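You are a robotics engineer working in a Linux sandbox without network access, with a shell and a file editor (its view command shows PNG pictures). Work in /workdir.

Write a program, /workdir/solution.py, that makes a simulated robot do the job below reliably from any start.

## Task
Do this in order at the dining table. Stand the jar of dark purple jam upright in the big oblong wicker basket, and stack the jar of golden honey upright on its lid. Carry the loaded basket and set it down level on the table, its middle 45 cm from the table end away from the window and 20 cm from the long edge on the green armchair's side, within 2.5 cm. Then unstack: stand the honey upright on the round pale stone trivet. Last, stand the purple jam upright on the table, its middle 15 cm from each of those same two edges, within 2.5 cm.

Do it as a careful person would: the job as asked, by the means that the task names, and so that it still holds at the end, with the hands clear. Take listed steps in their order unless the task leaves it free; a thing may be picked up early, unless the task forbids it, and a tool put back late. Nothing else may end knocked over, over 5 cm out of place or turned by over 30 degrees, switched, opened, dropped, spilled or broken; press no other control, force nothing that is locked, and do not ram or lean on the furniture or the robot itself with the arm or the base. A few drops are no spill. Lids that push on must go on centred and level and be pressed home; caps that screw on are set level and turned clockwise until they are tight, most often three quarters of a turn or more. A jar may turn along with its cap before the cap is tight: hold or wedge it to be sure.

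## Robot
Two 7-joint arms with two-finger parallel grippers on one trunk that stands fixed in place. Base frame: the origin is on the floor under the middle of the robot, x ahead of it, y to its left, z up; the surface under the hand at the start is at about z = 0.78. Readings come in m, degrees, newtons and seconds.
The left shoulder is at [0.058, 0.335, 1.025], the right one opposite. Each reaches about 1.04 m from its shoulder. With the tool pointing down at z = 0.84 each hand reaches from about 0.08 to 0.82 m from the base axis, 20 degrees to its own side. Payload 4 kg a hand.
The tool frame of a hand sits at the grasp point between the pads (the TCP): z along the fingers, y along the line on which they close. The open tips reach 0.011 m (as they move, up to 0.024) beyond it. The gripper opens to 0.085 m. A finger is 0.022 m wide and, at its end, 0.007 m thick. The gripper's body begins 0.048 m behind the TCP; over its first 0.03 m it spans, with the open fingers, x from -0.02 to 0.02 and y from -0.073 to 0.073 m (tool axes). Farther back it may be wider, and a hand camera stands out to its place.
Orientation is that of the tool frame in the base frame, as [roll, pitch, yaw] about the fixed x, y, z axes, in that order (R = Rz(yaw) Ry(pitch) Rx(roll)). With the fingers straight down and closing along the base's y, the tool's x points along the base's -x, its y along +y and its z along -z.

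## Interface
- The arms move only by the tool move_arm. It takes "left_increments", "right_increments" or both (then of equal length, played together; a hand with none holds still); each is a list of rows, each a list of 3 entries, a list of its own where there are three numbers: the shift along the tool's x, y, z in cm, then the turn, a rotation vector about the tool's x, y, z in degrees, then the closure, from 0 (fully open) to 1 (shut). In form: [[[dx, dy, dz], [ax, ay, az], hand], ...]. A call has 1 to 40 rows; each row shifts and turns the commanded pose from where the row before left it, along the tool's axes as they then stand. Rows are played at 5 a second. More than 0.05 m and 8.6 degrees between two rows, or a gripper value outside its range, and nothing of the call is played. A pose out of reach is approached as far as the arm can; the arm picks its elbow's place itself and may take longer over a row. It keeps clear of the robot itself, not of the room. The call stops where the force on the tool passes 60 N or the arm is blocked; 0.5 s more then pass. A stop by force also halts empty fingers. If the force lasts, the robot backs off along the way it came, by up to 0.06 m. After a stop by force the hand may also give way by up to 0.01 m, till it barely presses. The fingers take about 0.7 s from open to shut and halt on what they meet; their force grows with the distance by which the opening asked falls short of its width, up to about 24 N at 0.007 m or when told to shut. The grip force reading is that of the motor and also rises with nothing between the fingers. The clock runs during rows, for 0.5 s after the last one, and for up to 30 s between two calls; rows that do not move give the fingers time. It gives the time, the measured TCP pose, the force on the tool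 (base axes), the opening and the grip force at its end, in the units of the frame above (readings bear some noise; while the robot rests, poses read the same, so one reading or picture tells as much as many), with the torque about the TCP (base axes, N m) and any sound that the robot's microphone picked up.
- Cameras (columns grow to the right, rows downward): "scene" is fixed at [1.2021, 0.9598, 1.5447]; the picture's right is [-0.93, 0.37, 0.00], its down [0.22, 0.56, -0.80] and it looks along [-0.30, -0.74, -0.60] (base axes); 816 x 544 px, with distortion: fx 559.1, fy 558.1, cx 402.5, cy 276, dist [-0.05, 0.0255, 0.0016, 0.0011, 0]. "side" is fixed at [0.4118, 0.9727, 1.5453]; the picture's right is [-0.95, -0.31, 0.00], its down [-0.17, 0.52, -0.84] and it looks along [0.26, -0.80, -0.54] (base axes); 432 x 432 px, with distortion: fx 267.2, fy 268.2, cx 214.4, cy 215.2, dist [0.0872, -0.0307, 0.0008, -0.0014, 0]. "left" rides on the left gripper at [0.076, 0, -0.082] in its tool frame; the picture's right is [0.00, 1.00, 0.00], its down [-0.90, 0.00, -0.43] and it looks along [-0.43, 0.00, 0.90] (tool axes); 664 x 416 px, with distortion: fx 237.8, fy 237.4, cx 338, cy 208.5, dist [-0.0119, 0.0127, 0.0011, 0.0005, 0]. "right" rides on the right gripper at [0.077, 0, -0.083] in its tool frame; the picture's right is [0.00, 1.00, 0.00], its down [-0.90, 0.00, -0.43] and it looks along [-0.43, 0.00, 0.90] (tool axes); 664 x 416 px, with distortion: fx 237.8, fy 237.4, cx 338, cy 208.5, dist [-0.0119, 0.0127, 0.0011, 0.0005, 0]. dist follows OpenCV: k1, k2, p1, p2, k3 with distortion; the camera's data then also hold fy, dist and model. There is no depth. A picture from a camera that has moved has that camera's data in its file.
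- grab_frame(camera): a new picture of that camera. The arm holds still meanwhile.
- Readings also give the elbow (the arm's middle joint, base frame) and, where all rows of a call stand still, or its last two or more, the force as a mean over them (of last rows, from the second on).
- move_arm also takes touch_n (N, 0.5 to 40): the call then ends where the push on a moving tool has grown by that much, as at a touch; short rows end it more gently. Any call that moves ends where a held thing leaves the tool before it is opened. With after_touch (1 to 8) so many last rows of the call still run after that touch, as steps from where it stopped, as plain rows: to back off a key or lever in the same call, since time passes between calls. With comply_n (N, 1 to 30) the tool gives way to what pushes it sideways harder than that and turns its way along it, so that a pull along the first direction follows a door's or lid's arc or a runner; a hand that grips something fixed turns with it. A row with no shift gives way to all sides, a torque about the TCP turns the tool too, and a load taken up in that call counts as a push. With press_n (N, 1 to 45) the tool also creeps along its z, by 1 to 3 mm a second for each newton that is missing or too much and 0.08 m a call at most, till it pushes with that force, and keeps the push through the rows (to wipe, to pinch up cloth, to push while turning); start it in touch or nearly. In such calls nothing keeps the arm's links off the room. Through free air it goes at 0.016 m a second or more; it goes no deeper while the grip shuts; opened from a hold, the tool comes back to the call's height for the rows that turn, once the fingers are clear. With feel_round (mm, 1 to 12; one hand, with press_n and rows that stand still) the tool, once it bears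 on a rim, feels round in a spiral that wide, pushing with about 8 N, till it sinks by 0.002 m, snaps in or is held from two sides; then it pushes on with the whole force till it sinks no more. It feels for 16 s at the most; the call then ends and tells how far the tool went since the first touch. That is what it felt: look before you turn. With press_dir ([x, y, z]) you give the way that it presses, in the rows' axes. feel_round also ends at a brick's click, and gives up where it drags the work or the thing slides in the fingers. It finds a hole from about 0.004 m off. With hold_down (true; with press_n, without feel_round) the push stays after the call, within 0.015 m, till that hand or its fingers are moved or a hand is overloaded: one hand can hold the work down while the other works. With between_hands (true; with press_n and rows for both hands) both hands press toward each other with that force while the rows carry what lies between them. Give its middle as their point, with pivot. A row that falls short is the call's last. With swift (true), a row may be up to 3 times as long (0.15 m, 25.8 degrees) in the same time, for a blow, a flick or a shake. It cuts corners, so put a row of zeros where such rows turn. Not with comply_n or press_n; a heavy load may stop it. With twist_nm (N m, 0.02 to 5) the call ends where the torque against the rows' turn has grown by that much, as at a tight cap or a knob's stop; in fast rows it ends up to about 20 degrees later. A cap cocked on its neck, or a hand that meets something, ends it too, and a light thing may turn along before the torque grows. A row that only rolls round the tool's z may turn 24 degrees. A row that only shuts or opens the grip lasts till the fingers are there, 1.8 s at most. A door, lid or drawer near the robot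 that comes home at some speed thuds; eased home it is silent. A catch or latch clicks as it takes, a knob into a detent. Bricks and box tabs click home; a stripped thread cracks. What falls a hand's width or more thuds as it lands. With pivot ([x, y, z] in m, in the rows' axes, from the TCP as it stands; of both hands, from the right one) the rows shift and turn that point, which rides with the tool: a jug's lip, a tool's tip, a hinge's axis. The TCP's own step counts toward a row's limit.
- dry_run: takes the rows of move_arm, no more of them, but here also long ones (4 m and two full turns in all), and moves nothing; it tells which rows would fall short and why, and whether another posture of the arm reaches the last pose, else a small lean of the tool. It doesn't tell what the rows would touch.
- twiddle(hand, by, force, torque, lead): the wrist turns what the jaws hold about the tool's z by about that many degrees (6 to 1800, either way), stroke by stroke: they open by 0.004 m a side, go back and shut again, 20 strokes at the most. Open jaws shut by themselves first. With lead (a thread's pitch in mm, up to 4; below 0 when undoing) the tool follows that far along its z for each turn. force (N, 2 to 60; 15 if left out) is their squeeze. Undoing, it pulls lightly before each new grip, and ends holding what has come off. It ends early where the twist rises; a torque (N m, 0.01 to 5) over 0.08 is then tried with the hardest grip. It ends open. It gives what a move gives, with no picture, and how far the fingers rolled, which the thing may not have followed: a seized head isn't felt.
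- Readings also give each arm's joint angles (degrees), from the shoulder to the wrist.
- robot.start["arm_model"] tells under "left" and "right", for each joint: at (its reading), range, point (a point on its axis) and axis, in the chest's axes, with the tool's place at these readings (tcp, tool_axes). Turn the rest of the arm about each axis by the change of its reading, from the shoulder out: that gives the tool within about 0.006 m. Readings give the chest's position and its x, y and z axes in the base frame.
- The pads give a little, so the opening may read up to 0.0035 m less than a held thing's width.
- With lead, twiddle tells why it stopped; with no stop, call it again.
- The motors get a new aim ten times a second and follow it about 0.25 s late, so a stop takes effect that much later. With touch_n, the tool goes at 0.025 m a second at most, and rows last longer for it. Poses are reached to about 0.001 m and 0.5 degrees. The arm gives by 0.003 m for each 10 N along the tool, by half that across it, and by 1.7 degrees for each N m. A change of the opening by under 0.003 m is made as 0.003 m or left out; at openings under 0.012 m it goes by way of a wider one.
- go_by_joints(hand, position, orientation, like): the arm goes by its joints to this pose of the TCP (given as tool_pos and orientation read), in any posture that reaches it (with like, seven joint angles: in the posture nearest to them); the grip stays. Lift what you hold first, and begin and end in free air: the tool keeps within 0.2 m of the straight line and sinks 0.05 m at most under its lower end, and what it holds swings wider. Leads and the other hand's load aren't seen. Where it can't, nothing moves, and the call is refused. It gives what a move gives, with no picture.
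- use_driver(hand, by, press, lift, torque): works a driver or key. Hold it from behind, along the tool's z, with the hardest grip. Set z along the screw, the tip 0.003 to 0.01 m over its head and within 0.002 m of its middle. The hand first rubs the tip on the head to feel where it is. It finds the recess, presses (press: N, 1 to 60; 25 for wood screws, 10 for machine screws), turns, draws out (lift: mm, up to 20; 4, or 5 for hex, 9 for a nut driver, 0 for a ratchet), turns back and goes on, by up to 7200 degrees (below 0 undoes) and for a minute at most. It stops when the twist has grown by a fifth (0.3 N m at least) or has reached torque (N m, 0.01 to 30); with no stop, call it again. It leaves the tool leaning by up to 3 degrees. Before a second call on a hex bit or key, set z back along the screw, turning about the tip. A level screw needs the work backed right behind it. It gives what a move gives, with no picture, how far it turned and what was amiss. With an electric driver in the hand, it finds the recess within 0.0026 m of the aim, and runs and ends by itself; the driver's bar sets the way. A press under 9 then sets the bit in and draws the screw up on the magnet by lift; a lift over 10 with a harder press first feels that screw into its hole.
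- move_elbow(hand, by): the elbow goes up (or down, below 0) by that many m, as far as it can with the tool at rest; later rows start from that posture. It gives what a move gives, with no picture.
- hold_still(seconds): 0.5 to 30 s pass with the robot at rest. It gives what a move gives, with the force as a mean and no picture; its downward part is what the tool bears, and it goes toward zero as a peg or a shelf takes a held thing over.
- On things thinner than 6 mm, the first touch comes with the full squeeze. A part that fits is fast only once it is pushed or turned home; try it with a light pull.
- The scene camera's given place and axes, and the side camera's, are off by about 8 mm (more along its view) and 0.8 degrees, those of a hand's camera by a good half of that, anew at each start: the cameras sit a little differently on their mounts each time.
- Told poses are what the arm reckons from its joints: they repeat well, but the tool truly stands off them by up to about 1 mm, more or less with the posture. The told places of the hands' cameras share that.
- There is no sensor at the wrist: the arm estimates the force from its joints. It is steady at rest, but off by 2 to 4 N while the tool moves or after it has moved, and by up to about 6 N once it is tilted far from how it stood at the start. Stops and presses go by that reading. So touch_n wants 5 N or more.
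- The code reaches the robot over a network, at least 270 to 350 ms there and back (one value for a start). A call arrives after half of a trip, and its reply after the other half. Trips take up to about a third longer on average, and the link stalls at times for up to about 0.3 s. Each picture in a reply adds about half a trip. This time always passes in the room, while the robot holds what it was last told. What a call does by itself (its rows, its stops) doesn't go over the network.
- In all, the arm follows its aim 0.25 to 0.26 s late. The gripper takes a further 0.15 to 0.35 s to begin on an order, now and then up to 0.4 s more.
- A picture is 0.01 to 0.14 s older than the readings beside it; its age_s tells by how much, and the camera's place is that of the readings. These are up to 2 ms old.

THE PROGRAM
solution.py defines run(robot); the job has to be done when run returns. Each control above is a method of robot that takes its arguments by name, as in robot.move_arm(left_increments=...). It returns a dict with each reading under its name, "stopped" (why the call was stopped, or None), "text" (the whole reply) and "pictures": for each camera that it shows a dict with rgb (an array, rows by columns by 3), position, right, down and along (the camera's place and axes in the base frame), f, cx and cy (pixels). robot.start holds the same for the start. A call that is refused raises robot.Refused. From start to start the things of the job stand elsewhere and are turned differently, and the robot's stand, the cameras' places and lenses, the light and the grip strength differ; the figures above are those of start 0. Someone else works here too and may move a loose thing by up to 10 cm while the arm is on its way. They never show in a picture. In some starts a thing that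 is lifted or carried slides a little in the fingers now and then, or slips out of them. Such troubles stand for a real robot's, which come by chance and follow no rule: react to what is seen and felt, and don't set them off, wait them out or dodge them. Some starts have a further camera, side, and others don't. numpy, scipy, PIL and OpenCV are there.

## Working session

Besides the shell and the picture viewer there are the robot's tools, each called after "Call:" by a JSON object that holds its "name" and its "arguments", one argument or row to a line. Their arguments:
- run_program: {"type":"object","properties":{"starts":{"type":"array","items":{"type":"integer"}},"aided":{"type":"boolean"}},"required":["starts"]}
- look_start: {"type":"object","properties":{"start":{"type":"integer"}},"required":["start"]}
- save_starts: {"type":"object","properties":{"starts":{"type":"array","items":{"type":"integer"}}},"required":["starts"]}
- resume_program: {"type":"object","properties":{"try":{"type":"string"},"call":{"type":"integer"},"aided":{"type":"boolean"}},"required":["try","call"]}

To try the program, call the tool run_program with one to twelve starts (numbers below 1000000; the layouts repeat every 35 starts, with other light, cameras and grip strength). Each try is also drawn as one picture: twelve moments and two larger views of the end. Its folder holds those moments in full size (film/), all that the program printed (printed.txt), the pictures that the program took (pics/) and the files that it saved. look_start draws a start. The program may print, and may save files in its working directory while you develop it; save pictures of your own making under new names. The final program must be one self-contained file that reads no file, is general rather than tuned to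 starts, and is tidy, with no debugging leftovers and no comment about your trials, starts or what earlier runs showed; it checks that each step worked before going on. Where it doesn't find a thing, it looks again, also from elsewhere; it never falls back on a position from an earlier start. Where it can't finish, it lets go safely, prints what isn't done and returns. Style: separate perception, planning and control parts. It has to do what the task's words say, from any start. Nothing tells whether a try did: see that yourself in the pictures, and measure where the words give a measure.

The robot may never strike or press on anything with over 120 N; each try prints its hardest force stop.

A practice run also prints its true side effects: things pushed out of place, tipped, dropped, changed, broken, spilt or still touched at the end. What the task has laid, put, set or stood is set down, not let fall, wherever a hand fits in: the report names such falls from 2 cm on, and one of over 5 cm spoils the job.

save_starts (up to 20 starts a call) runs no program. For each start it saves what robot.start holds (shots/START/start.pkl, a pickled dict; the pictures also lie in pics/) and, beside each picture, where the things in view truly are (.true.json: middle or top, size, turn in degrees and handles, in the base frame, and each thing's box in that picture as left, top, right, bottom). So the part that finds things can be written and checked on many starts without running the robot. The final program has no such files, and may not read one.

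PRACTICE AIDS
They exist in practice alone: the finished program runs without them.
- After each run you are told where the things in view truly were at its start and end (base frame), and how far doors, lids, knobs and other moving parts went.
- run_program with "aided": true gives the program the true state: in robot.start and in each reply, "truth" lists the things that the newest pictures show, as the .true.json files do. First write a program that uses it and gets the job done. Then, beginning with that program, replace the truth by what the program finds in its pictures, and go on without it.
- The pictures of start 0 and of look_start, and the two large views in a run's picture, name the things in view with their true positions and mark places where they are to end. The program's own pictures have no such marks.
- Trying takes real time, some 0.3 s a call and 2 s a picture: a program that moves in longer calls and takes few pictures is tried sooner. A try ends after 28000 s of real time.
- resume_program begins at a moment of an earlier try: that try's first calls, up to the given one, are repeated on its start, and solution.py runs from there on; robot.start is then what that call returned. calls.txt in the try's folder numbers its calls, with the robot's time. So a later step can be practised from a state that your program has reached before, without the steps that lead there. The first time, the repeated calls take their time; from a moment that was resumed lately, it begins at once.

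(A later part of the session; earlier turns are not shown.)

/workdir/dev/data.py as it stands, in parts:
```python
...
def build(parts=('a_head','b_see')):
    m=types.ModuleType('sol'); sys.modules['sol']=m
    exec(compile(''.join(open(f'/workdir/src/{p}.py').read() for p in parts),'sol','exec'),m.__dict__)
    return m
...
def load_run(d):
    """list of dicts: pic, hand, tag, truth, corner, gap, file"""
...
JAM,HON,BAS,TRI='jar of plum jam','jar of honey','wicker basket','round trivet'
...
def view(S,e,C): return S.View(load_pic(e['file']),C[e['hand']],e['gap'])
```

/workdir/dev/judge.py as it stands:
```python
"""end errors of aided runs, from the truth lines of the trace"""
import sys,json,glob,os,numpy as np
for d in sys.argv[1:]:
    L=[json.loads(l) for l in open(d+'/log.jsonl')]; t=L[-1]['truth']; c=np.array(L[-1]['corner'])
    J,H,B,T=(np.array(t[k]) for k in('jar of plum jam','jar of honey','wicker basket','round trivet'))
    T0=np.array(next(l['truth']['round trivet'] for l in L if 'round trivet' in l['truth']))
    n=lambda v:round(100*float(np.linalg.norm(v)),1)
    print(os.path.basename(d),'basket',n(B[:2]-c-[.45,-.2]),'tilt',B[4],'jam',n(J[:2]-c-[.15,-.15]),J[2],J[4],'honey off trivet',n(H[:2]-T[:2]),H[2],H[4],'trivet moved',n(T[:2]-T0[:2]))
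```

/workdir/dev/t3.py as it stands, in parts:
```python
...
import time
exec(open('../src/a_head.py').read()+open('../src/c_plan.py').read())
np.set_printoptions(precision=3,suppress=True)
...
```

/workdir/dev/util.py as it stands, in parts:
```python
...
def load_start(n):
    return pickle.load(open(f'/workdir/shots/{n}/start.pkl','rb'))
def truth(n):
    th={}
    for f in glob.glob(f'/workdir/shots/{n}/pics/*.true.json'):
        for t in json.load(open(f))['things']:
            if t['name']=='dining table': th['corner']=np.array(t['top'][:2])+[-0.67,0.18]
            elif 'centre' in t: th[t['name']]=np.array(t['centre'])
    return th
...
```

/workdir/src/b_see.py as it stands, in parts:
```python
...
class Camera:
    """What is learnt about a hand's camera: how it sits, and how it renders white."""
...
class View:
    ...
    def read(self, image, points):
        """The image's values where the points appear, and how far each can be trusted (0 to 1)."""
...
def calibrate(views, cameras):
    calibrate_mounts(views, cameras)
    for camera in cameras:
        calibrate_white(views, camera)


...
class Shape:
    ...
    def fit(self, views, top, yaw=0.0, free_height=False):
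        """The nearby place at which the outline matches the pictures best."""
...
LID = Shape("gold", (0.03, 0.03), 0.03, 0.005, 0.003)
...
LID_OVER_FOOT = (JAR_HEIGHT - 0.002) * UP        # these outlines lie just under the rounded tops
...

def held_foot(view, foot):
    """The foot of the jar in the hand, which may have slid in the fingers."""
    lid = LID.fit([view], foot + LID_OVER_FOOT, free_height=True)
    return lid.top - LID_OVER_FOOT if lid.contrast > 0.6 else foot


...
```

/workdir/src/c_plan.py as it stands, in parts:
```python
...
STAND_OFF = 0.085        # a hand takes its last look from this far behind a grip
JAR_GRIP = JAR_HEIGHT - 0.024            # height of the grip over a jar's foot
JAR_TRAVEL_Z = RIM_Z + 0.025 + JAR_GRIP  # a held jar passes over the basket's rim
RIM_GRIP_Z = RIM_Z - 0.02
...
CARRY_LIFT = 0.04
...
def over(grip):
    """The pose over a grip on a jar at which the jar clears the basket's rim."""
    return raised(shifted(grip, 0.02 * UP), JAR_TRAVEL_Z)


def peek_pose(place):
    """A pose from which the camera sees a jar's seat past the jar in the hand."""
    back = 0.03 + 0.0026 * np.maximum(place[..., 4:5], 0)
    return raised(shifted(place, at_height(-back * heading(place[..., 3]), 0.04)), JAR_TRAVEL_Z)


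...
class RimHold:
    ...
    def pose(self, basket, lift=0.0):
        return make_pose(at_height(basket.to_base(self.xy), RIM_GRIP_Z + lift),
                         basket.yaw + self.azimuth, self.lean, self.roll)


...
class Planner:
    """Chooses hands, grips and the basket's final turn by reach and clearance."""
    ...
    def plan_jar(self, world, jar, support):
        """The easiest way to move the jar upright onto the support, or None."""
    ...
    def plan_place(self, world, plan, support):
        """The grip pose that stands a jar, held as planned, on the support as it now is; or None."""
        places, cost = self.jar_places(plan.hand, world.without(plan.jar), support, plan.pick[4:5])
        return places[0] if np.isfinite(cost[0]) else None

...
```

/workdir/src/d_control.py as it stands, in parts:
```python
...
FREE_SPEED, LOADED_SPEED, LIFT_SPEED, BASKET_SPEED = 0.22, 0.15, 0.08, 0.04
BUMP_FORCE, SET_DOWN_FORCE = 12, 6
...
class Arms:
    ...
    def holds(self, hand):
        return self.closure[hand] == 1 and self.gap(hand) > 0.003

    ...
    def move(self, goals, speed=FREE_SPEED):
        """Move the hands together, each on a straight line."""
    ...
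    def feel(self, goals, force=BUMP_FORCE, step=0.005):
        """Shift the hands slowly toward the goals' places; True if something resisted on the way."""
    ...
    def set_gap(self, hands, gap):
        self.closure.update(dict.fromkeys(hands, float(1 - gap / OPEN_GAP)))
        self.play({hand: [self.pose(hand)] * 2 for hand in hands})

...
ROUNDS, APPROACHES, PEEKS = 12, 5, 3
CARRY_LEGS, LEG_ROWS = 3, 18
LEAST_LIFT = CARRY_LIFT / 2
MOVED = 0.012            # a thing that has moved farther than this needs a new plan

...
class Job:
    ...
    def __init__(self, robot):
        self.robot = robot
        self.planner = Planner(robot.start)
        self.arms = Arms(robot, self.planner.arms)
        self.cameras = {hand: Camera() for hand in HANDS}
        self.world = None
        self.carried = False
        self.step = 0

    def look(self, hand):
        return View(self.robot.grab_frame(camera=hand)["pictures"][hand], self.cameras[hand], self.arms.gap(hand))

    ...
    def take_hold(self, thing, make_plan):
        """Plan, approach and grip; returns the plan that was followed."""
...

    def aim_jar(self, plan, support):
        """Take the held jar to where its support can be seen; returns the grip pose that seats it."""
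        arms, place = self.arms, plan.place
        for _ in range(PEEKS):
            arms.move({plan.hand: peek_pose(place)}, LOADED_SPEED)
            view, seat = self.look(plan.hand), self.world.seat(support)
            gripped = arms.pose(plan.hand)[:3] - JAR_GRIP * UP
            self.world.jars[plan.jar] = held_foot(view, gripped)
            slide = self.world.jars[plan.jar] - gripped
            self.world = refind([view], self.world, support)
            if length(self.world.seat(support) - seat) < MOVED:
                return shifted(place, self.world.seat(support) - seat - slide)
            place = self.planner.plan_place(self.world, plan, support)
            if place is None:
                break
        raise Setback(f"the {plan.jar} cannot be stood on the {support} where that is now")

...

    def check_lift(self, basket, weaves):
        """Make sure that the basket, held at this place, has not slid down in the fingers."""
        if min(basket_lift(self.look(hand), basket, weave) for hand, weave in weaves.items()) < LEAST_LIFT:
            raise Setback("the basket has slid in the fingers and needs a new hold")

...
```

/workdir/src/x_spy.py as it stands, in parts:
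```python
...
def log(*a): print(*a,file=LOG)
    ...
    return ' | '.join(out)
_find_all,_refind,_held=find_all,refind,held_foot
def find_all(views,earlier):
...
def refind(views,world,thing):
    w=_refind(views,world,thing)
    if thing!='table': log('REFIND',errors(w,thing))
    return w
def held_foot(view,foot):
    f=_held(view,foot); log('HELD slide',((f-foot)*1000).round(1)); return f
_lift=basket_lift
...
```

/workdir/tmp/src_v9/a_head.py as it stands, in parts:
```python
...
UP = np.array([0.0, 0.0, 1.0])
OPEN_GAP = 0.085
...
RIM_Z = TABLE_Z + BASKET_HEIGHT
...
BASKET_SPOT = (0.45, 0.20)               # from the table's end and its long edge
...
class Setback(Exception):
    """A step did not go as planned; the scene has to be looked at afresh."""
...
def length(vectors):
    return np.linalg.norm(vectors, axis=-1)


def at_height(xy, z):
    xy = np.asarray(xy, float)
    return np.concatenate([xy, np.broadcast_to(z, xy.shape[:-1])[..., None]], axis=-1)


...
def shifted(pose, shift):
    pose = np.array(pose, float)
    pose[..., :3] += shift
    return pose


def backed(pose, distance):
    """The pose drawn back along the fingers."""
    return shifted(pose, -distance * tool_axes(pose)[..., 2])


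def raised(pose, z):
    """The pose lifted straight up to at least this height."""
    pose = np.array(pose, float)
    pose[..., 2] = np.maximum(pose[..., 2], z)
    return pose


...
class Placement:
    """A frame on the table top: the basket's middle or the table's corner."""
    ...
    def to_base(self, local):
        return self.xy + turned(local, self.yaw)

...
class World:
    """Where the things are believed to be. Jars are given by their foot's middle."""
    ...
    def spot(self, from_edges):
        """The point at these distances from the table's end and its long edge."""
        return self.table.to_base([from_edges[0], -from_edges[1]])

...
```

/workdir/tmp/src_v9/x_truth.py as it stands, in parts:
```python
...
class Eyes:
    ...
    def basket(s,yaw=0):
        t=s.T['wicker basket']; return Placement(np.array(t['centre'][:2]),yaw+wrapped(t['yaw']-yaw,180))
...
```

```bash
cd /workdir; python dev/judge.py runs/011_* 2>&1; f(){ grep -v "^ *File\|~~~\|^    self\.\|^    raise\|^    return\|^    arms\|^    \^" $1 | sed 's/ M \[[^]]*\]//; s/np.float64//g' | cut -c1-235; }; f runs/011_start39/trace.txt | grep -n "" | sed -n '/jar=.jam., hand/,$p' | awk 'f||/met something on/{c++} {a[NR]=$0} /SETBACK/&&!f{f=NR} END{for(i=f-42;i<=f+3;i++)print a[i]}'
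```

```text
011_start39 basket 0.2 tilt 0.0 jam 41.6 0.835 0.0 honey off trivet 0.1 0.846 0.0 trivet moved 0.0
011_start46 basket 0.2 tilt 0.0 jam 0.3 0.827 0.0 honey off trivet 3.0 0.846 0.0 trivet moved 0.0
011_start48 basket 0.0 tilt 0.0 jam 0.2 0.827 0.0 honey off trivet 1.7 0.846 0.0 trivet moved 0.0
011_start50 basket 0.1 tilt 0.0 jam 0.2 0.827 0.0 honey off trivet 2.1 0.846 0.0 trivet moved 0.0
011_start52 basket 0.9 tilt 0.0 jam 30.5 0.835 0.0 honey off trivet 22.5 0.821 91.0 trivet moved 0.0
011_start57 basket 0.2 tilt 0.0 jam 0.1 0.827 0.0 honey off trivet 0.1 0.846 0.0 trivet moved 0.0
011_start59 basket 0.3 tilt 0.0 jam 0.0 0.827 0.0 honey off trivet 1.5 0.846 0.0 trivet moved 0.0
011_start70 basket 0.2 tilt 0.0 jam 0.2 0.827 0.0 honey off trivet 4.6 0.846 0.0 trivet moved 0.0
011_start78 basket 0.4 tilt 0.0 jam 0.1 0.827 0.0 honey off trivet 1.8 0.846 0.0 trivet moved 0.0
011_start79 basket 0.3 tilt 0.0 jam 0.2 0.827 0.0 honey off trivet 1.7 0.846 0.0 trivet moved 0.0
011_start82 basket 0.1 tilt 0.0 jam 0.4 0.827 0.0 honey off trivet 0.3 0.846 0.0 trivet moved 0.0
011_start88 basket 0.4 tilt 0.0 jam 0.1 0.827 0.0 honey off trivet 5.0 0.846 0.0 trivet moved 0.0
234:  #134 310.7 move l n5 t [0.7964, 0.079, 0.9506] [-180.0, -30.3, -2.9] F [2.1, -0.8, 2.3] g 0.0852 J [26, 50, 8, 54, 5, 48, -22]  
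235:  #135 look left ['move_jar']
236:REFIND honey [0.8382 0.076  0.846 ] err [-1.8 -1.   0. ]
237:PLAN JarPlan(cost=(0.028597603824594517), jar='jam', hand='right', pick=array([ 0.6258,  0.1591,  0.858 , 41.2117, 25.    ,  0.    ]), place=array([ 0.3291,  0.2074,  0.85  , 43.7674, 25.    ,  0.    ]))
238:  #136 313.4 move l n5 t [0.7959, 0.0795, 1.0805] [179.9, -30.3, -2.8] F [2.1, -0.7, 1.1] g 0.0852 J [25, 49, 7, 32, 4, 70, -19]  
239:  #137 320.7 go_b l n0 t [0.4001, 0.58, 1.1802] [179.8, -35.0, -60.0] F [1.8, -0.4, 4.0] g 0.0852 J [-71, 24, -22, 63, -25, 106, 105]  
240:  #138 327.0 go_b r n0 t [0.5985, 0.1357, 1.0795] [-179.9, -24.8, 41.2] F [3.5, -1.5, -1.3] g 0.0852 J [40, 40, 0, 48, 0, 67, 1]  
241:  #139 328.2 move r n2 t [0.5985, 0.1355, 1.0799] [-179.8, -24.8, 41.2] F [3.6, -1.5, -1.4] g 0.0852 J [40, 40, 0, 48, 0, 67, 1]  
242:  #141 look right ['approach']
243:REFIND jam [0.6258 0.1602 0.835 ] err [0.8 0.2 0. ]
244:  #142 331.4 move r n5 t [0.5989, 0.1363, 0.9349] [-179.8, -24.8, 41.2] F [2.4, -1.4, -1.2] g 0.0852 J [40, 44, -1, 68, 0, 44, 0]  
245:  #143 look right ['approach']
246:REFIND jam [0.6259 0.1596 0.835 ] err [ 0.9 -0.4  0. ]
247:  #144 334.1 move r n6 t12 [0.6089, 0.1451, 0.9078] [-179.8, -24.8, 41.2] F [-0.9, -1.4, -1.5] g 0.0852 J [40, 47, -1, 66, 0, 42, 0]  
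248:  #145 look right ['approach']
249:REFIND jam [0.6257 0.16   0.835 ] err [0.7 0.  0. ]
250:  #146 337.9 move r n11 t12 [0.6255, 0.1601, 0.8574] [-179.8, -24.8, 41.2] F [3.3, -0.5, -2.2] g 0.0852 J [40, 53, -1, 63, 0, 39, 0]  
251:  #147 look right ['approach']
252:REFIND jam [0.6256 0.1599 0.835 ] err [ 0.6 -0.1  0. ]
253:  #148 340.8 move r n2 t [0.6258, 0.1598, 0.8579] [-179.9, -24.9, 41.2] F [2.1, 0.0, -3.0] g 0.0672 J [40, 53, -1, 63, 0, 39, 0]  
254:      T jam [0.625, 0.16, 0.835, -17.0, 0]
255:  #149 344.4 move r n14 t [0.6256, 0.1593, 1.0046] [-179.8, -24.9, 41.2] F [1.8, -0.8, -7.1] g 0.0653 J [40, 46, -1, 49, 0, 60, 0]  
256:      T jam [0.625, 0.159, 0.943, -17.0, 0]
257:  #150 349.1 move r n19 t [0.2604, 0.1422, 1.0063] [179.7, -24.8, 43.7] F [4.2, -2.7, -3.2] g 0.0653 J [76, 16, 2, 101, 17, 43, -41]  
258:      T jam [0.282, 0.161, 0.954, -21.0, 40]
259:      T basket [0.465, 0.176, 0.845, -149.0, 0]
260:  #151 look right ['aim_jar']
261:HELD slide [0. 0. 0.]
262:  #152 351.6 move r n5 t [0.329, 0.2068, 1.0033] [179.8, -25.2, 43.7] F [2.0, -2.9, -7.9] g 0.0653 J [71, 26, 4, 86, 12, 46, -31]  
263:      T jam [0.331, 0.206, 0.941, -14.0, 3]
264:      T basket [0.462, 0.182, 0.845, -151.0, 0]
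265:  #153 356.4 move r n29 t12 [0.329, 0.2083, 0.9222] [180.0, -25.1, 43.7] F [1.1, -1.6, -7.5] g 0.0653 J [72, 32, 5, 93, 14, 33, -35] stopped in row 20 (right hand): the force on the tool changed by as much as was asked; the 
266:      T jam [0.331, 0.207, 0.86, -14.0, 3]
267:      T basket [0.457, 0.189, 0.845, -154.0, 0]
268:  #154 358.2 move r n5 t [0.3294, 0.2081, 1.0069] [180.0, -25.1, 43.7] F [1.6, -0.1, -6.0] g 0.0653 J [70, 26, 3, 85, 12, 46, -31]  
269:      T jam [0.331, 0.206, 0.944, -14.0, 3]
270:  #155 363.1 move r n16 t [0.6262, 0.16, 1.0048] [-179.8, -25.1, 41.3] F [2.1, -1.9, -6.4] g 0.0648 J [40, 46, -3, 49, 2, 60, 0]  
271:      T jam [0.625, 0.159, 0.94, -15.0, 3]
272:      T basket [0.474, 0.178, 0.845, -157.0, 0]
273:  #156 368.7 move r n27 t12 [0.6248, 0.1599, 0.9027] [-179.6, -25.0, 41.2] F [0.1, -0.4, -4.8] g 0.0644 J [39, 50, -3, 60, 2, 44, -1] stopped in row 24 (right hand): the force on the tool changed by as much as was asked; the 
274:      T jam [0.622, 0.158, 0.838, -15.0, 5]
275:      T basket [0.479, 0.173, 0.845, -158.0, 0]
276:SETBACK Traceback (most recent call last):
277:<run_path>.Setback: the jam met something on its way down
278:
279:During handling of the above exception, another exception occurred:
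```

```bash
cd /workdir; cat > dev/ctx.sh <<'E'
# ctx.sh run before after [nth]: the trace around a setback
grep -v "^ *File\|~~~\|^    self\.\|^    raise\|^    return\|^    arms\|^    \^\|look \(left\|right\)" runs/$1/trace.txt | sed 's/ M \[[^]]*\]//; s/np.float64//g' | cut -c1-${W:-215} | awk -v b=$2 -v e=$3 -v n=${4:-1} '{a[NR]=$0} /SETBACK/{c++; if(c==n)f=NR} END{for(i=f-b;i<=f+e;i++)print a[i]}'
E
echo 52; sh dev/ctx.sh 011_start52 20 2; echo 57; sh dev/ctx.sh 011_start57 9 2; echo 88; sh dev/ctx.sh 011_start88 30 2; grep -h LIFT runs/011_*/trace.txt | awk '{printf "%s/%s(%s,t%s) ",$2,$6,$4,$8} NR%6==0{print ""}'
```

```text
52
SURVEY 6 [0.1794 0.3568] 0.25 jam [0.6323 0.1595 0.835 ] err [ 1.3 -1.5  0. ] | honey [0.6323 0.1595 0.929 ] err [ 1.3 -1.5  0. ] | basket [0.6322 0.1591] err [ 2.2 -0.9] yaw -0.3 err -0.3 | trivet [ 0.9014 -0.0515]
PLAN JarPlan(cost=(0.6132917486883795), jar='honey', hand='right', pick=array([ 0.6323,  0.1595,  0.952 , 20.9509, 55.    ,  0.    ]), place=array([ 0.8861, -0.0567,  0.869 ,  8.6537, 55.    ,  0.    ]))
  #107 258.5 go_b l n0 t [0.3998, 0.58, 1.1803] [179.7, -35.0, -59.7] F [0.5, -0.2, -1.0] g 0.0851 J [-71, 24, -22, 63, -25, 106, 105]  
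  #108 263.0 go_b r n0 t [0.5673, 0.1348, 1.0797] [-179.9, -55.0, 20.8] F [-2.0, 1.8, -0.3] g 0.0851 J [81, 29, 41, 93, 24, 16, -52]  
  #109 264.3 move r n2 t [0.5673, 0.1342, 1.08] [-179.9, -55.0, 20.8] F [-2.0, 1.7, -0.3] g 0.0851 J [81, 29, 41, 93, 24, 16, -52]  
REFIND honey [0.6345 0.1616 0.929 ] err [3.5 0.6 0. ]
  #112 267.0 move r n3 t [0.5695, 0.1371, 1.0013] [-179.9, -55.0, 20.8] F [-1.5, 1.6, 0.3] g 0.0851 J [84, 38, 47, 99, 22, 4, -57]  
REFIND honey [0.6346 0.1621 0.929 ] err [3.6 1.1 0. ]
  #114 270.1 move r n7 t12 [0.5921, 0.1461, 0.9824] [-179.9, -54.9, 20.8] F [-2.8, 2.4, -0.1] g 0.0851 J [79, 42, 44, 96, 22, 3, -57]  
REFIND honey [0.6345 0.1618 0.929 ] err [3.5 0.8 0. ]
  #116 273.9 move r n11 t12 [0.6341, 0.1614, 0.9527] [-179.9, -55.0, 20.8] F [-2.3, 1.9, -0.7] g 0.0851 J [72, 47, 39, 89, 21, 2, -56]  
REFIND honey [0.6333 0.1613 0.929 ] err [2.3 0.3 0. ]
  #118 275.9 move r n2 t12 [0.6329, 0.162, 0.9522] [-179.9, -55.0, 20.8] F [-2.2, 2.3, 0.2] g 0.0851 J [72, 47, 39, 89, 21, 2, -56]  
  #119 278.1 move r n2 t [0.6328, 0.1621, 0.9525] [-180.0, -54.9, 20.9] F [-1.9, 2.5, 0.7] g 0.0647 J [72, 47, 39, 89, 21, 2, -56]  
  #120 280.0 move r n5 t [0.6333, 0.1615, 1.0042] [-180.0, -54.9, 20.9] F [-1.6, 2.2, -6.3] g 0.0647 J [70, 41, 35, 86, 22, 9, -52]  
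      T honey [0.632, 0.161, 0.981, 96.0, 0]
  #121 282.2 move r n13 t [0.6625, 0.0736, 1.0052] [-179.8, -55.0, 16.5] F [-2.0, 0.9, -0.1] g 0.0139 J [65, 38, 37, 94, 23, 4, -50] stopped in row 6 (right hand): the held thing left the tool; the commanded pose is
      T jam [0.63, 0.157, 0.835, 29.0, 0]
      T honey [0.736, 0.104, 0.821, 47.0, 91]
      T basket [0.637, 0.155, 0.845, 179.0, 0]
SETBACK Traceback (most recent call last):
<run_path>.Setback: stopped in row 6 (right hand): the held thing left the tool; the commanded pose is now the measured one

57
REFIND honey [0.6312 0.2089 0.929 ] err [ 0.2 -1.1  0. ]
  #119 278.7 move l n12 t12 [0.6317, 0.2094, 0.9519] [-180.0, -34.9, 2.5] F [0.1, 2.0, 0.8] g 0.0853 J [25, 24, 10, 106, 22, 18, -39]  
REFIND honey [0.6307 0.2085 0.929 ] err [-0.3 -1.5  0. ]
  #121 280.6 move l n2 t12 [0.6305, 0.2085, 0.952] [-180.0, -34.9, 2.5] F [0.2, 2.2, 0.7] g 0.0853 J [26, 24, 10, 106, 23, 18, -39]  
  #122 283.0 move l n2 t [0.6302, 0.2088, 0.9523] [-180.0, -34.9, 2.6] F [0.3, 2.5, 0.3] g 0.0672 J [26, 24, 11, 106, 23, 18, -39]  
      T honey [0.632, 0.209, 0.929, -90.0, 0]
  #123 285.0 move l n5 t [0.6305, 0.2077, 1.0051] [179.9, -35.1, 2.6] F [-0.4, 1.3, 1.3] g 0.0555 J [23, 20, 7, 101, 20, 27, -35] stopped in row 5 (left hand): the held thing left the tool; the commanded pose is now
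      T jam [0.631, 0.209, 0.835, -51.0, 0]
      T honey [0.629, 0.211, 0.929, -90.0, 0]
SETBACK Traceback (most recent call last):
<run_path>.Setback: stopped in row 5 (left hand): the held thing left the tool; the commanded pose is now the measured one

88
  #130 313.1 go_b r n0 t [0.6468, 0.1294, 1.0797] [180.0, -29.8, 38.4] F [1.2, -0.3, 0.8] g 0.0852 J [38, 41, -1, 48, 0, 62, 0]  
  #131 314.4 move r n2 t [0.647, 0.1292, 1.0798] [180.0, -29.8, 38.3] F [1.2, -0.4, 0.8] g 0.0852 J [38, 41, -1, 48, 0, 62, 0]  
REFIND jam [0.683  0.1578 0.835 ] err [ 2.  -0.2  0. ]
  #134 317.6 move r n6 t [0.6494, 0.1303, 0.9316] [180.0, -29.8, 38.3] F [-1.0, 0.7, 0.3] g 0.0852 J [37, 46, -1, 66, 1, 38, 0]  
REFIND jam [0.6821 0.1578 0.835 ] err [ 1.1 -0.2  0. ]
  #136 320.6 move r n7 t12 [0.6608, 0.1414, 0.9055] [180.0, -29.8, 38.3] F [-0.9, -0.3, 1.9] g 0.0852 J [38, 50, -1, 64, 1, 37, 0]  
REFIND jam [0.6817 0.1578 0.835 ] err [ 0.7 -0.2  0. ]
  #138 324.4 move r n11 t12 [0.6801, 0.1578, 0.8579] [180.0, -29.8, 38.3] F [0.3, -0.2, -0.1] g 0.0852 J [38, 56, -1, 58, 1, 35, 0]  
REFIND jam [0.6812 0.1581 0.835 ] err [0.2 0.1 0. ]
  #140 326.4 move r n2 t12 [0.6818, 0.158, 0.8586] [180.0, -29.8, 38.3] F [0.9, 0.7, 0.5] g 0.0852 J [38, 56, -1, 58, 1, 36, 0]  
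  #141 328.6 move r n2 t [0.6814, 0.1583, 0.8585] [-179.9, -29.8, 38.4] F [0.3, -0.2, 1.8] g 0.0672 J [38, 56, -1, 58, 1, 36, 0]  
  #142 332.2 move r n14 t [0.6819, 0.1581, 1.0051] [-179.9, -29.8, 38.4] F [-0.5, -0.6, -5.9] g 0.0656 J [38, 50, -1, 44, 1, 56, 0]  
      T jam [0.681, 0.157, 0.956, -115.0, 0]
  #143 337.1 move r n20 t [0.2916, 0.1446, 1.005] [-179.9, -29.9, 34.7] F [0.4, -0.4, -5.5] g 0.0648 J [86, 17, 14, 102, 22, 39, -53]  
      T jam [0.294, 0.146, 0.955, -123.0, 8]
      T basket [0.62, 0.171, 0.845, -149.0, 0]
      T jam [0.295, 0.146, 0.955, -123.0, 8]
HELD slide [-3.2 -3.2  2.4]
  #145 339.7 move r n6 t [0.3847, 0.2097, 1.0046] [180.0, -29.9, 34.7] F [-1.2, -0.3, -4.6] g 0.0648 J [73, 29, 10, 84, 14, 42, -38]  
      T jam [0.387, 0.211, 0.955, -123.0, 8]
  #146 344.7 move r n29 t12 [0.3827, 0.2095, 0.9185] [179.7, -29.9, 34.7] F [-2.9, 0.4, -3.0] g 0.0648 J [75, 35, 13, 92, 16, 30, -44] stopped in row 20 (right hand): the force on the tool changed by as much as was 
      T jam [0.386, 0.211, 0.869, -123.0, 8]
      T basket [0.621, 0.17, 0.845, -148.0, 0]
  #147 346.5 move r n5 t [0.3845, 0.2088, 1.006] [179.8, -30.0, 34.6] F [-1.0, 0.6, -6.6] g 0.0648 J [73, 29, 10, 84, 14, 42, -39]  
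      T jam [0.387, 0.21, 0.956, -123.0, 8]
  #148 350.7 move r n16 t [0.6809, 0.1583, 1.0041] [-179.9, -30.0, 38.5] F [-0.2, -0.4, -5.5] g 0.0636 J [37, 50, -3, 44, 2, 56, 0]  
      T jam [0.679, 0.157, 0.953, -124.0, 1]
      T basket [0.623, 0.169, 0.845, -148.0, 0]
  #149 357.0 move r n27 t12 [0.6806, 0.1587, 0.8866] [179.9, -29.9, 38.6] F [1.1, 0.3, -1.1] g 0.0636 J [37, 55, -2, 57, 3, 39, -1] stopped in row 27 (right hand): the force on the tool changed by as much as was ask
      T jam [0.679, 0.157, 0.836, -124.0, 1]
SETBACK Traceback (most recent call last):
<run_path>.Setback: the jam met something on its way down

0.036/0.035(0.53,t0) 0.036/0.035(0.57,t0) 0.039/0.04(0.53,t0) 0.039/0.04(0.58,t0) 0.036/0.034(0.49,t0) 0.036/0.034(0.50,t0) 
0.033/0.033(0.58,t2) 0.033/0.033(0.60,t2) 0.036/0.036(0.56,t2) 0.033/0.036(0.57,t2) 0.036/0.035(0.55,t3) 0.033/0.035(0.54,t3) 
0.039/0.038(0.57,t1) 0.039/0.037(0.54,t1) 0.027/0.027(0.50,t3) 0.024/0.027(0.41,t3) 0.03/0.027(0.42,t5) 0.021/0.026(0.32,t5) 
0.036/0.037(0.52,t0) 0.039/0.037(0.53,t0) 0.039/0.04(0.49,t0) 0.042/0.04(0.52,t0) 0.042/0.042(0.47,t1) 0.042/0.042(0.46,t1) 
0.036/0.04(0.41,t0) 0.045/0.04(0.44,t0) 0.036/0.04(0.45,t0) 0.045/0.04(0.40,t0) 0.039/0.04(0.42,t0) 0.045/0.04(0.40,t0) 
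0.036/0.037(0.57,t0) 0.036/0.037(0.41,t0) 0.042/0.04(0.56,t0) 0.042/0.04(0.45,t0) 0.036/0.036(0.52,t1) 0.039/0.036(0.42,t1) 
0.036/0.036(0.56,t0) 0.036/0.036(0.51,t0) 0.039/0.037(0.53,t0) 0.039/0.038(0.43,t0) 0.036/0.038(0.54,t0) 0.039/0.038(0.38,t1) 
0.042/0.04(0.50,t0) 0.045/0.04(0.33,t0) 0.039/0.039(0.49,t0) 0.045/0.039(0.32,t0) 0.039/0.036(0.27,t2) 0.033/0.036(0.34,t2) 
0.039/0.039(0.60,t0) 0.042/0.039(0.42,t0) 0.042/0.04(0.53,t0) 0.045/0.04(0.40,t0) 0.039/0.039(0.55,t0) 0.042/0.039(0.39,t0) 
0.042/0.04(0.49,t0) 0.042/0.04(0.35,t0) 0.039/0.04(0.47,t0) 0.042/0.04(0.30,t0) 0.042/0.04(0.53,t1) 0.033/0.04(0.28,t1) 
0.039/0.037(0.43,t0) 0.042/0.038(0.33,t0) 0.042/0.041(0.29,t0) 0.045/0.041(0.31,t0) 0.036/0.04(0.32,t0) 0.033/0.04(0.31,t0) 
0.027/0.025(0.44,t3) 0.021/0.025(0.46,t3) 0.027/0.027(0.42,t4) 0.021/0.027(0.42,t4) 0.024/0.02(0.40,t3) 0.018/0.02(0.51,t3) 
0.039/0.04(0.57,t0) 0.042/0.04(0.62,t0) 0.039/0.04(0.64,t0) 0.042/0.04(0.59,t0) 0.039/0.04(0.57,t0) 0.039/0.04(0.60,t0) 
0.033/0.036(0.53,t0) 0.036/0.036(0.56,t0) 0.039/0.041(0.52,t0) 0.039/0.04(0.41,t0) 0.033/0.037(0.52,t1) 0.039/0.037(0.31,t1) 
0.042/0.04(0.39,t0) 0.036/0.04(0.43,t0) 0.039/0.039(0.41,t0) 0.042/0.039(0.40,t0) 0.039/0.04(0.40,t1) 0.036/0.04(0.43,t0) 
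```

```bash
cd /workdir/dev; cat > h3.py <<'E'
from data import *
ims=[]
for d,k in(('011_start39',3),('011_start88',3),('011_start88',4),('010_start54',1),('011_start88',2),('011_start39',1)):
    r=[e for e in load_run('../runs/'+d) if e['tag']=='aim_jar']
    ims.append(cv2.imread(r[k]['file']))
cv2.imwrite('/workdir/tmp/h3.png',cv2.resize(np.vstack([np.hstack(ims[i:i+2]) for i in(0,2,4)]),None,fx=0.8,fy=0.8,interpolation=cv2.INTER_AREA))
r=load_run('../runs/011_start52'); s=[e for e in r if e['tag']=='survey'][-10:]
cv2.imwrite('/workdir/tmp/h4.png',cv2.resize(np.vstack([np.hstack([cv2.imread(e['file']) for e in s[i:i+2]]) for i in(2,4,6)]),None,fx=0.8,fy=0.8,interpolation=cv2.INTER_AREA))
E
python h3.py
```

```text
(no output)
```

View /workdir/tmp/h3.png

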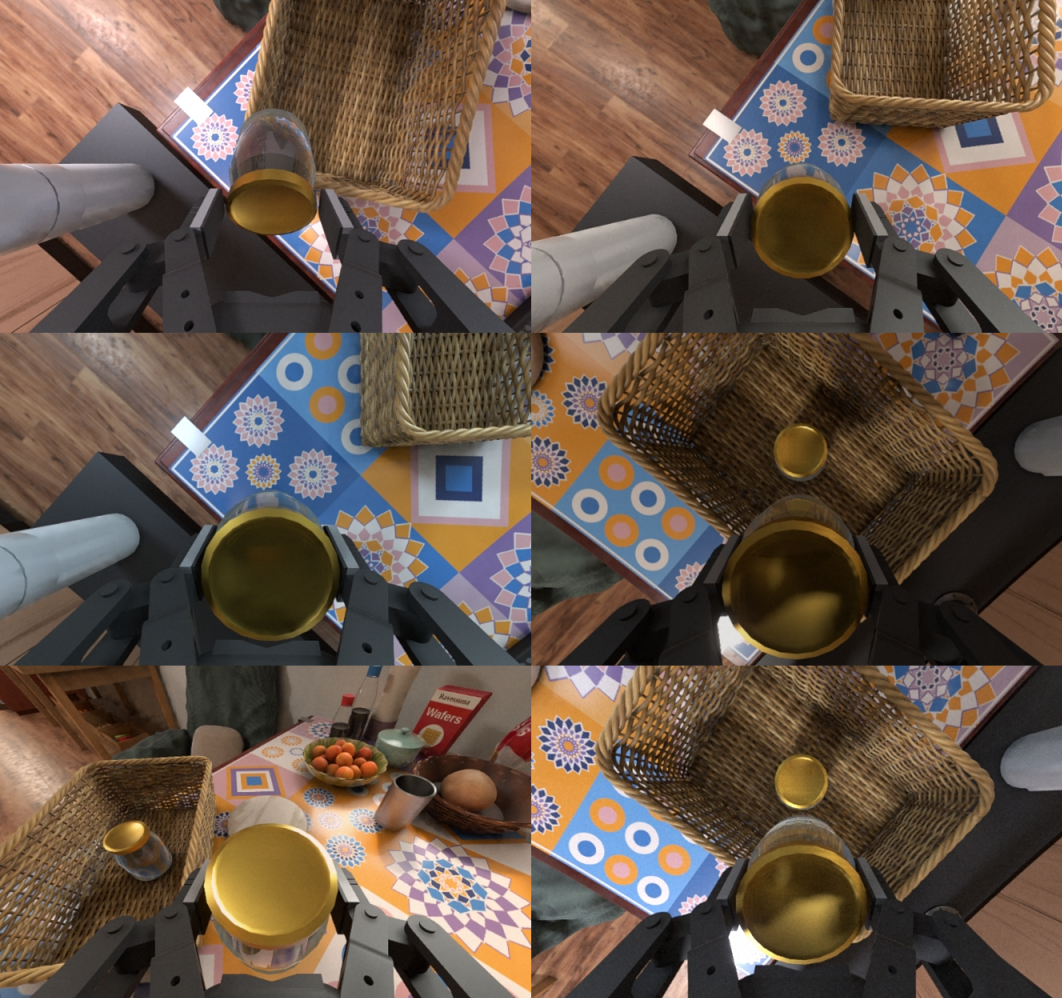

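View /workdir/tmp/h4.png

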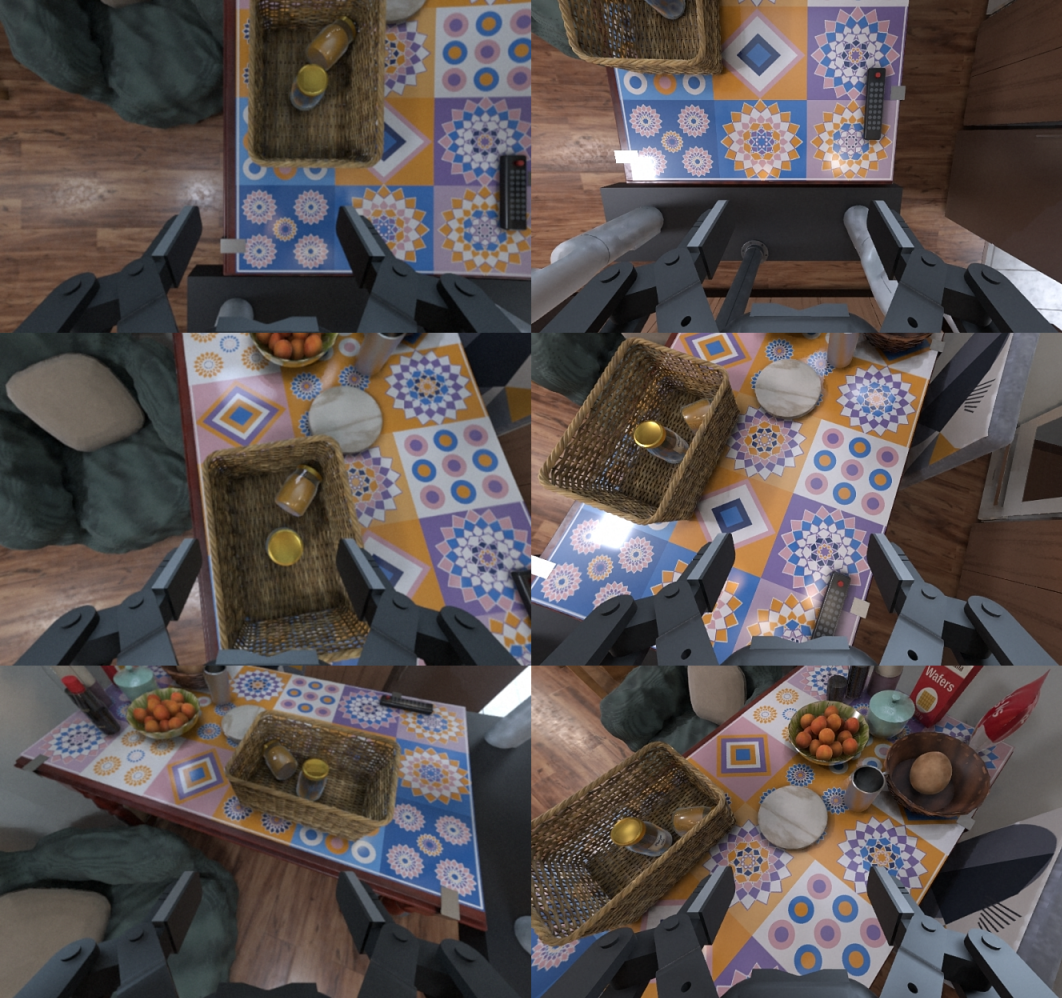

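```bash
cd /workdir/dev; cat >> data.py <<'E'
def cams2(S,d,r):
    C={h:S.Camera() for h in S.HANDS}; f='/workdir/tmp/cam2_'+os.path.basename(d.rstrip('/'))+'.pkl'
    if os.path.exists(f):
        for h,(m,w) in pickle.load(open(f,'rb')).items(): C[h].mount,C[h].white=m,w
    else:
        S.calibrate([view(S,e,C) for e in r[2:10]],list(C.values())); pickle.dump({h:(c.mount,c.white) for h,c in C.items()},open(f,'wb'))
    return C
E
cat > h5.py <<'E'
from data import *
S=build(); globals().update({k:v for k,v in S.__dict__.items() if k[0]!='_'})
for d in sys.argv[1:]:
    r=load_run(d); C=cams2(S,d,r)
    for e in r:
        if e['tag']!='aim_jar': continue
        p=np.array(e['reading'][e['hand']+'_tool_pos']); top=p-0.07*UP+LID_OVER_FOOT
        t=min((np.array(e['truth'][k]) for k in(JAM,HON) if k in e['truth']),key=lambda t:length(t[:3]-p))
        v=view(S,e,C)
        fits=[LID.fit([v],top-z*UP,free_height=True) for z in(0,0.012,0.024,0.036)]
        b=max(fits,key=lambda f:f.contrast)
        true=t[:3]+0.045*UP-top
        print(os.path.basename(d),'true',(1000*true).round(0),'tilt',t[4],'best err',(1000*(b.top-top-true)).round(0),' '.join('%.0f:%.2f'%(1000*(f.top-top)[2],f.contrast) for f in fits),'seen %.2f'%b.seen,flush=True)
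E
R=(../runs/009_* ../runs/010_* ../runs/011_*); (python h5.py ${R[@]:0:16} > ../tmp/a.txt 2>&1 & python h5.py ${R[@]:16} > ../tmp/b.txt 2>&1; wait); cat ../tmp/a.txt ../tmp/b.txt | sed 's/_start/_/' > ../tmp/c.txt; wc -l ../tmp/c.txt; python - <<'E'
import re,numpy as np
E=[];C=[]
for l in open('/workdir/tmp/c.txt'):
    t,e=[np.array(x.split(),float) for x in re.findall(r'\[([^]]*)\]',l)]; c=max(float(x) for x in re.findall(r':(-?\d\.\d\d)',l))
    E.append(e);C.append(c)
    if abs(e).max()>4 or abs(t).max()>4 or c<0.65: print(l.strip())
print(np.mean(E,0),np.std(E,0),np.percentile(C,[0,5,25,50,75]))
E
```

```text
127 ../tmp/c.txt
009_6 true [ 1. -1. -5.] tilt 0.0 best err [-1. -0.  1.] -4:0.89 -4:0.89 -28:0.39 -31:0.39 seen 0.42
009_6 true [ 0. -1. -5.] tilt 3.0 best err [2. 2. 2.] -3:0.90 -5:0.90 -4:0.90 -32:0.35 seen 0.48
010_37 true [ 1. -0.  0.] tilt 0.0 best err [2. 2. 6.] 6:0.73 2:0.72 -15:0.40 -33:0.31 seen 0.40
010_39 true [ 1.  0. -7.] tilt 1.0 best err [-0.  0.  1.] -6:0.86 -6:0.86 -6:0.86 -11:0.54 seen 0.64
010_43 true [-0.  1. -6.] tilt 2.0 best err [ 2. -2.  2.] -3:0.83 -4:0.84 -4:0.84 -32:0.29 seen 0.54
011_39 true [ 22.  19. -29.] tilt 40.0 best err [-23. -21.  43.] 14:0.56 -26:0.37 -34:0.40 -61:0.39 seen 0.20
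011_46 true [-0.  0. -8.] tilt 7.0 best err [ 2. -6.  4.] -4:0.88 -5:0.88 -5:0.88 -28:0.37 seen 0.64
011_50 true [-2.  0.  0.] tilt 0.0 best err [ 8.  2. -7.] -7:0.65 -7:0.65 -27:0.31 -33:0.30 seen 0.65
011_78 true [-1.  0.  0.] tilt 0.0 best err [0. 0. 5.] 8:0.70 5:0.72 -16:0.38 -23:0.36 seen 0.22
011_88 true [  3.   1. -27.] tilt 8.0 best err [-5. -3. -3.] 2:0.77 -5:0.54 -30:0.93 -31:0.93 seen 0.72
[-0.21259843 -0.74015748  0.81889764] [2.53364734 2.26306391 4.06718638] [0.56  0.739 0.86  0.89  0.91 ]
```

```bash
cd /workdir; python - <<'E'
def sub(f,a,b):
    s=open(f).read(); assert s.count(a)==1,(f,a,s.count(a)); open(f,'w').write(s.replace(a,b))
b,c,d='src/b_see.py','src/c_plan.py','src/d_control.py'
sub(b,'''def held_foot(view, foot):
    """The foot of the jar in the hand, which may have slid in the fingers."""
    lid = LID.fit([view], foot + LID_OVER_FOOT, free_height=True)
    return lid.top - LID_OVER_FOOT if lid.contrast > 0.6 else foot
''','''def jar_sag(view, foot, otherwise):
    """How far the jar in the hand has slid down from where its foot should be, if its lid shows that."""
    top = foot + LID_OVER_FOOT
    fits = [LID.fit([view], top - drop * UP, free_height=True) for drop in np.arange(0.0, 0.05, 0.012)]
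    lid = max(fits, key=lambda fit: fit.contrast)
    return max(top[2] - lid.top[2], 0.0) if lid.contrast > 0.6 else otherwise
''')
sub(c,"JAR_TRAVEL_Z = RIM_Z + 0.025 + JAR_GRIP  #","JAR_TRAVEL_Z = RIM_Z + 0.03 + JAR_GRIP   #")
s=open(d).read()
i,j=s.index("    def aim_jar(self"),s.index("    def check_lift(self")
s=s[:i]+'''    def see_hold(self, hand, jar):
        """Note where the jar hangs in the hand, for it may have slid; returns the view."""
        view, foot = self.look(hand), self.arms.pose(hand)[:3] - JAR_GRIP * UP
        self.sag = jar_sag(view, foot, self.sag)
        self.world.jars[jar] = foot - self.sag * UP
        return view

    def bring_jar(self, hand, goal):
        """Take the held jar up and across to the goal, the higher the lower it hangs."""
        goal = shifted(goal, self.sag * UP)
        self.arms.move({hand: raised(self.arms.pose(hand), goal[2])}, LIFT_SPEED)
        self.arms.move({hand: goal}, LOADED_SPEED)

    def aim_jar(self, plan, support):
        """Take the held jar to where its support can be seen; returns the grip pose that seats it."""
        place = plan.place
        for _ in range(PEEKS):
            self.bring_jar(plan.hand, peek_pose(place))
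            view, seat = self.see_hold(plan.hand, plan.jar), self.world.seat(support)
            self.world = refind([view], self.world, support)
            if length(self.world.seat(support) - seat) < MOVED:
                return shifted(place, self.world.seat(support) - seat)
            place = self.planner.plan_place(self.world, plan, support)
            if place is None:
                break
        raise Setback(f"the {plan.jar} cannot be stood on the {support} where that is now")

    def stand_jar(self, hand, jar, place):
        """Lower the held jar to the grip pose until it is borne, and draw the open hand back."""
        arms = self.arms

        def height():
            return arms.pose(hand)[2] - self.sag - place[2]

        self.bring_jar(hand, over(place))
        if arms.feel({hand: shifted(place, (self.sag + 0.012) * UP)}):
            self.see_hold(hand, jar)
            if height() > 0.025:
                raise Setback(f"the {jar} met something on its way down")
        for _ in range(3):
            if not arms.feel({hand: shifted(place, -0.012 * UP)}, SET_DOWN_FORCE, 0.002):
                raise Setback(f"there is nothing under the {jar}")
            if height() < 0.005:
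                break
        arms.set_gap([hand], OPEN_GAP)
        arms.move({hand: backed(arms.pose(hand), STAND_OFF)}, LOADED_SPEED)
        self.world.jars[jar] = place[:3] - JAR_GRIP * UP

    def move_jar(self, jar, support):
        """Stand the jar on the support; if that goes wrong on the way, put it back."""
        plan = self.take_hold(jar, lambda: self.planner.plan_jar(self.world, jar, support))
        origin, self.sag = self.arms.pose(plan.hand), 0.0
        try:
            self.arms.move({plan.hand: over(origin)}, LIFT_SPEED)
            self.see_hold(plan.hand, jar)
            if self.sag > MOST_SAG:
                raise Setback(f"the {jar} has slid in the fingers and needs a new hold")
            self.stand_jar(plan.hand, jar, self.aim_jar(plan, support))
        except Setback:
            if self.arms.holds(plan.hand):
                self.stand_jar(plan.hand, jar, origin)
            raise
        self.world = refind([self.look(plan.hand)], self.world, jar)

'''+s[j:]
open(d,'w').write(s)
sub(d,'''LEAST_LIFT = CARRY_LIFT / 2
''','''LEAST_LIFT = CARRY_LIFT / 2              # a basket that hangs lower is gripped anew
MOST_SAG = 0.012                         # and so is a jar that has slid down farther
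''')
sub(d,'''        self.step = 0

''','''        self.step = 0
        self.sag = 0.0       # how far the jar in the hand has slid down

''')
x='src/x_spy.py'
sub(x,"find_all,refind,held_foot","find_all,refind,jar_sag")
sub(x,'''def held_foot(view,foot):
    f=_held(view,foot); log('HELD slide',((f-foot)*1000).round(1)); return f''','''def jar_sag(view,foot,otherwise):
    f=_held(view,foot,-1); t=min((np.array(SPY.T[k][:3]) for k in('jar of plum jam','jar of honey') if k in SPY.T),key=lambda t:length(t-foot))
    log('HELD sag %.1f true %.1f'%(1000*f,1000*(foot[2]+0.047-t[2]))); return otherwise if f<0 else f''')
E
sh dev/mk.sh x_spy.py; cd dev; cat > t7.py <<'E'
from util import *
import sys
from data import build
S=build(('a_head','c_plan')); globals().update({k:v for k,v in S.__dict__.items() if k[0]!='_'})
for n,yaw in ((4,52),(17,0)):
    s=load_start(n); t=truth(n); P=Planner(s)
    w=World(Placement(t['corner'],0.),None,t['round trivet'][:2],{}); w.basket=Placement(w.spot(BASKET_SPOT),yaw)
    w.jars['honey']=w.seat('trivet'); print(n,yaw)
    for y in np.linspace(0.063,-0.063,7):
        row=''
        for x in np.linspace(-0.118,0.118,11):
            w.jars['jam']=at_height(w.basket.to_base([x,y]),0.788); p=P.plan_jar(w,'jam','table')
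            row+='   -  ' if p is None else ' %s%4.1f'%(p.hand[0],p.cost)
        print(row,flush=True)
E
python t7.py
```

```text
1445 ../solution.py
4 52
   -   l 1.3 l 0.1 l 0.1 l 0.1 l 0.1 l 0.1 l 0.2 l 0.2 l 1.3   -  
 l 1.5 l 0.7 l 0.1 l 0.1 l 0.1 l 0.1 l 0.1 l 0.2 l 0.3 l 0.7 l 1.7
 r 0.2 r 0.1 r 0.1 r 0.0 r 0.1 r 0.1 r 0.1 r 0.1 r 0.2 r 0.3 l 0.5
 r 0.2 r 0.0 r 0.0 r 0.0 r 0.0 r 0.0 r 0.1 r 0.1 r 0.1 r 0.2 l 0.4
 r 0.2 r 0.1 r 0.0 r 0.0 r 0.0 r 0.0 r 0.1 r 0.1 r 0.2 r 0.3 l 0.4
 r 1.5 l 0.6 r 0.1 r 0.2 r 0.2 r 0.3 l 0.3 l 0.3 l 0.3 l 0.4 l 1.2
   -   l 1.0 l 0.3 l 0.3 l 0.3 l 0.3 l 0.3 l 0.3 l 0.3 l 1.0   -  
17 0
   -   l 1.3 r 0.2 r 0.2 r 0.2 r 0.3 r 0.4 r 0.6 r 1.2 r 2.0   -  
 l 1.5 l 0.6 r 0.1 r 0.0 r 0.1 r 0.1 r 0.1 r 0.2 r 0.2 r 0.5 l 1.3
 l 0.2 l 0.1 r 0.0 r 0.0 r 0.0 r 0.1 r 0.1 r 0.1 r 0.1 r 0.2 l 0.3
 l 0.1 l 0.1 r 0.0 r 0.0 r 0.0 r 0.0 r 0.1 r 0.1 r 0.1 r 0.2 l 0.3
 l 0.3 l 0.1 r 0.0 r 0.0 r 0.0 r 0.2 r 0.3 l 0.3 l 0.3 l 0.3 l 0.3
 l 1.5 l 0.6 r 0.2 l 0.3 l 0.3 l 0.3 l 0.3 l 0.3 l 0.3 l 0.6 l 1.3
   -   l 1.4 l 0.3 l 0.3 l 0.4 l 0.4 l 0.5 l 0.6 l 0.9 l 1.3   -  
```

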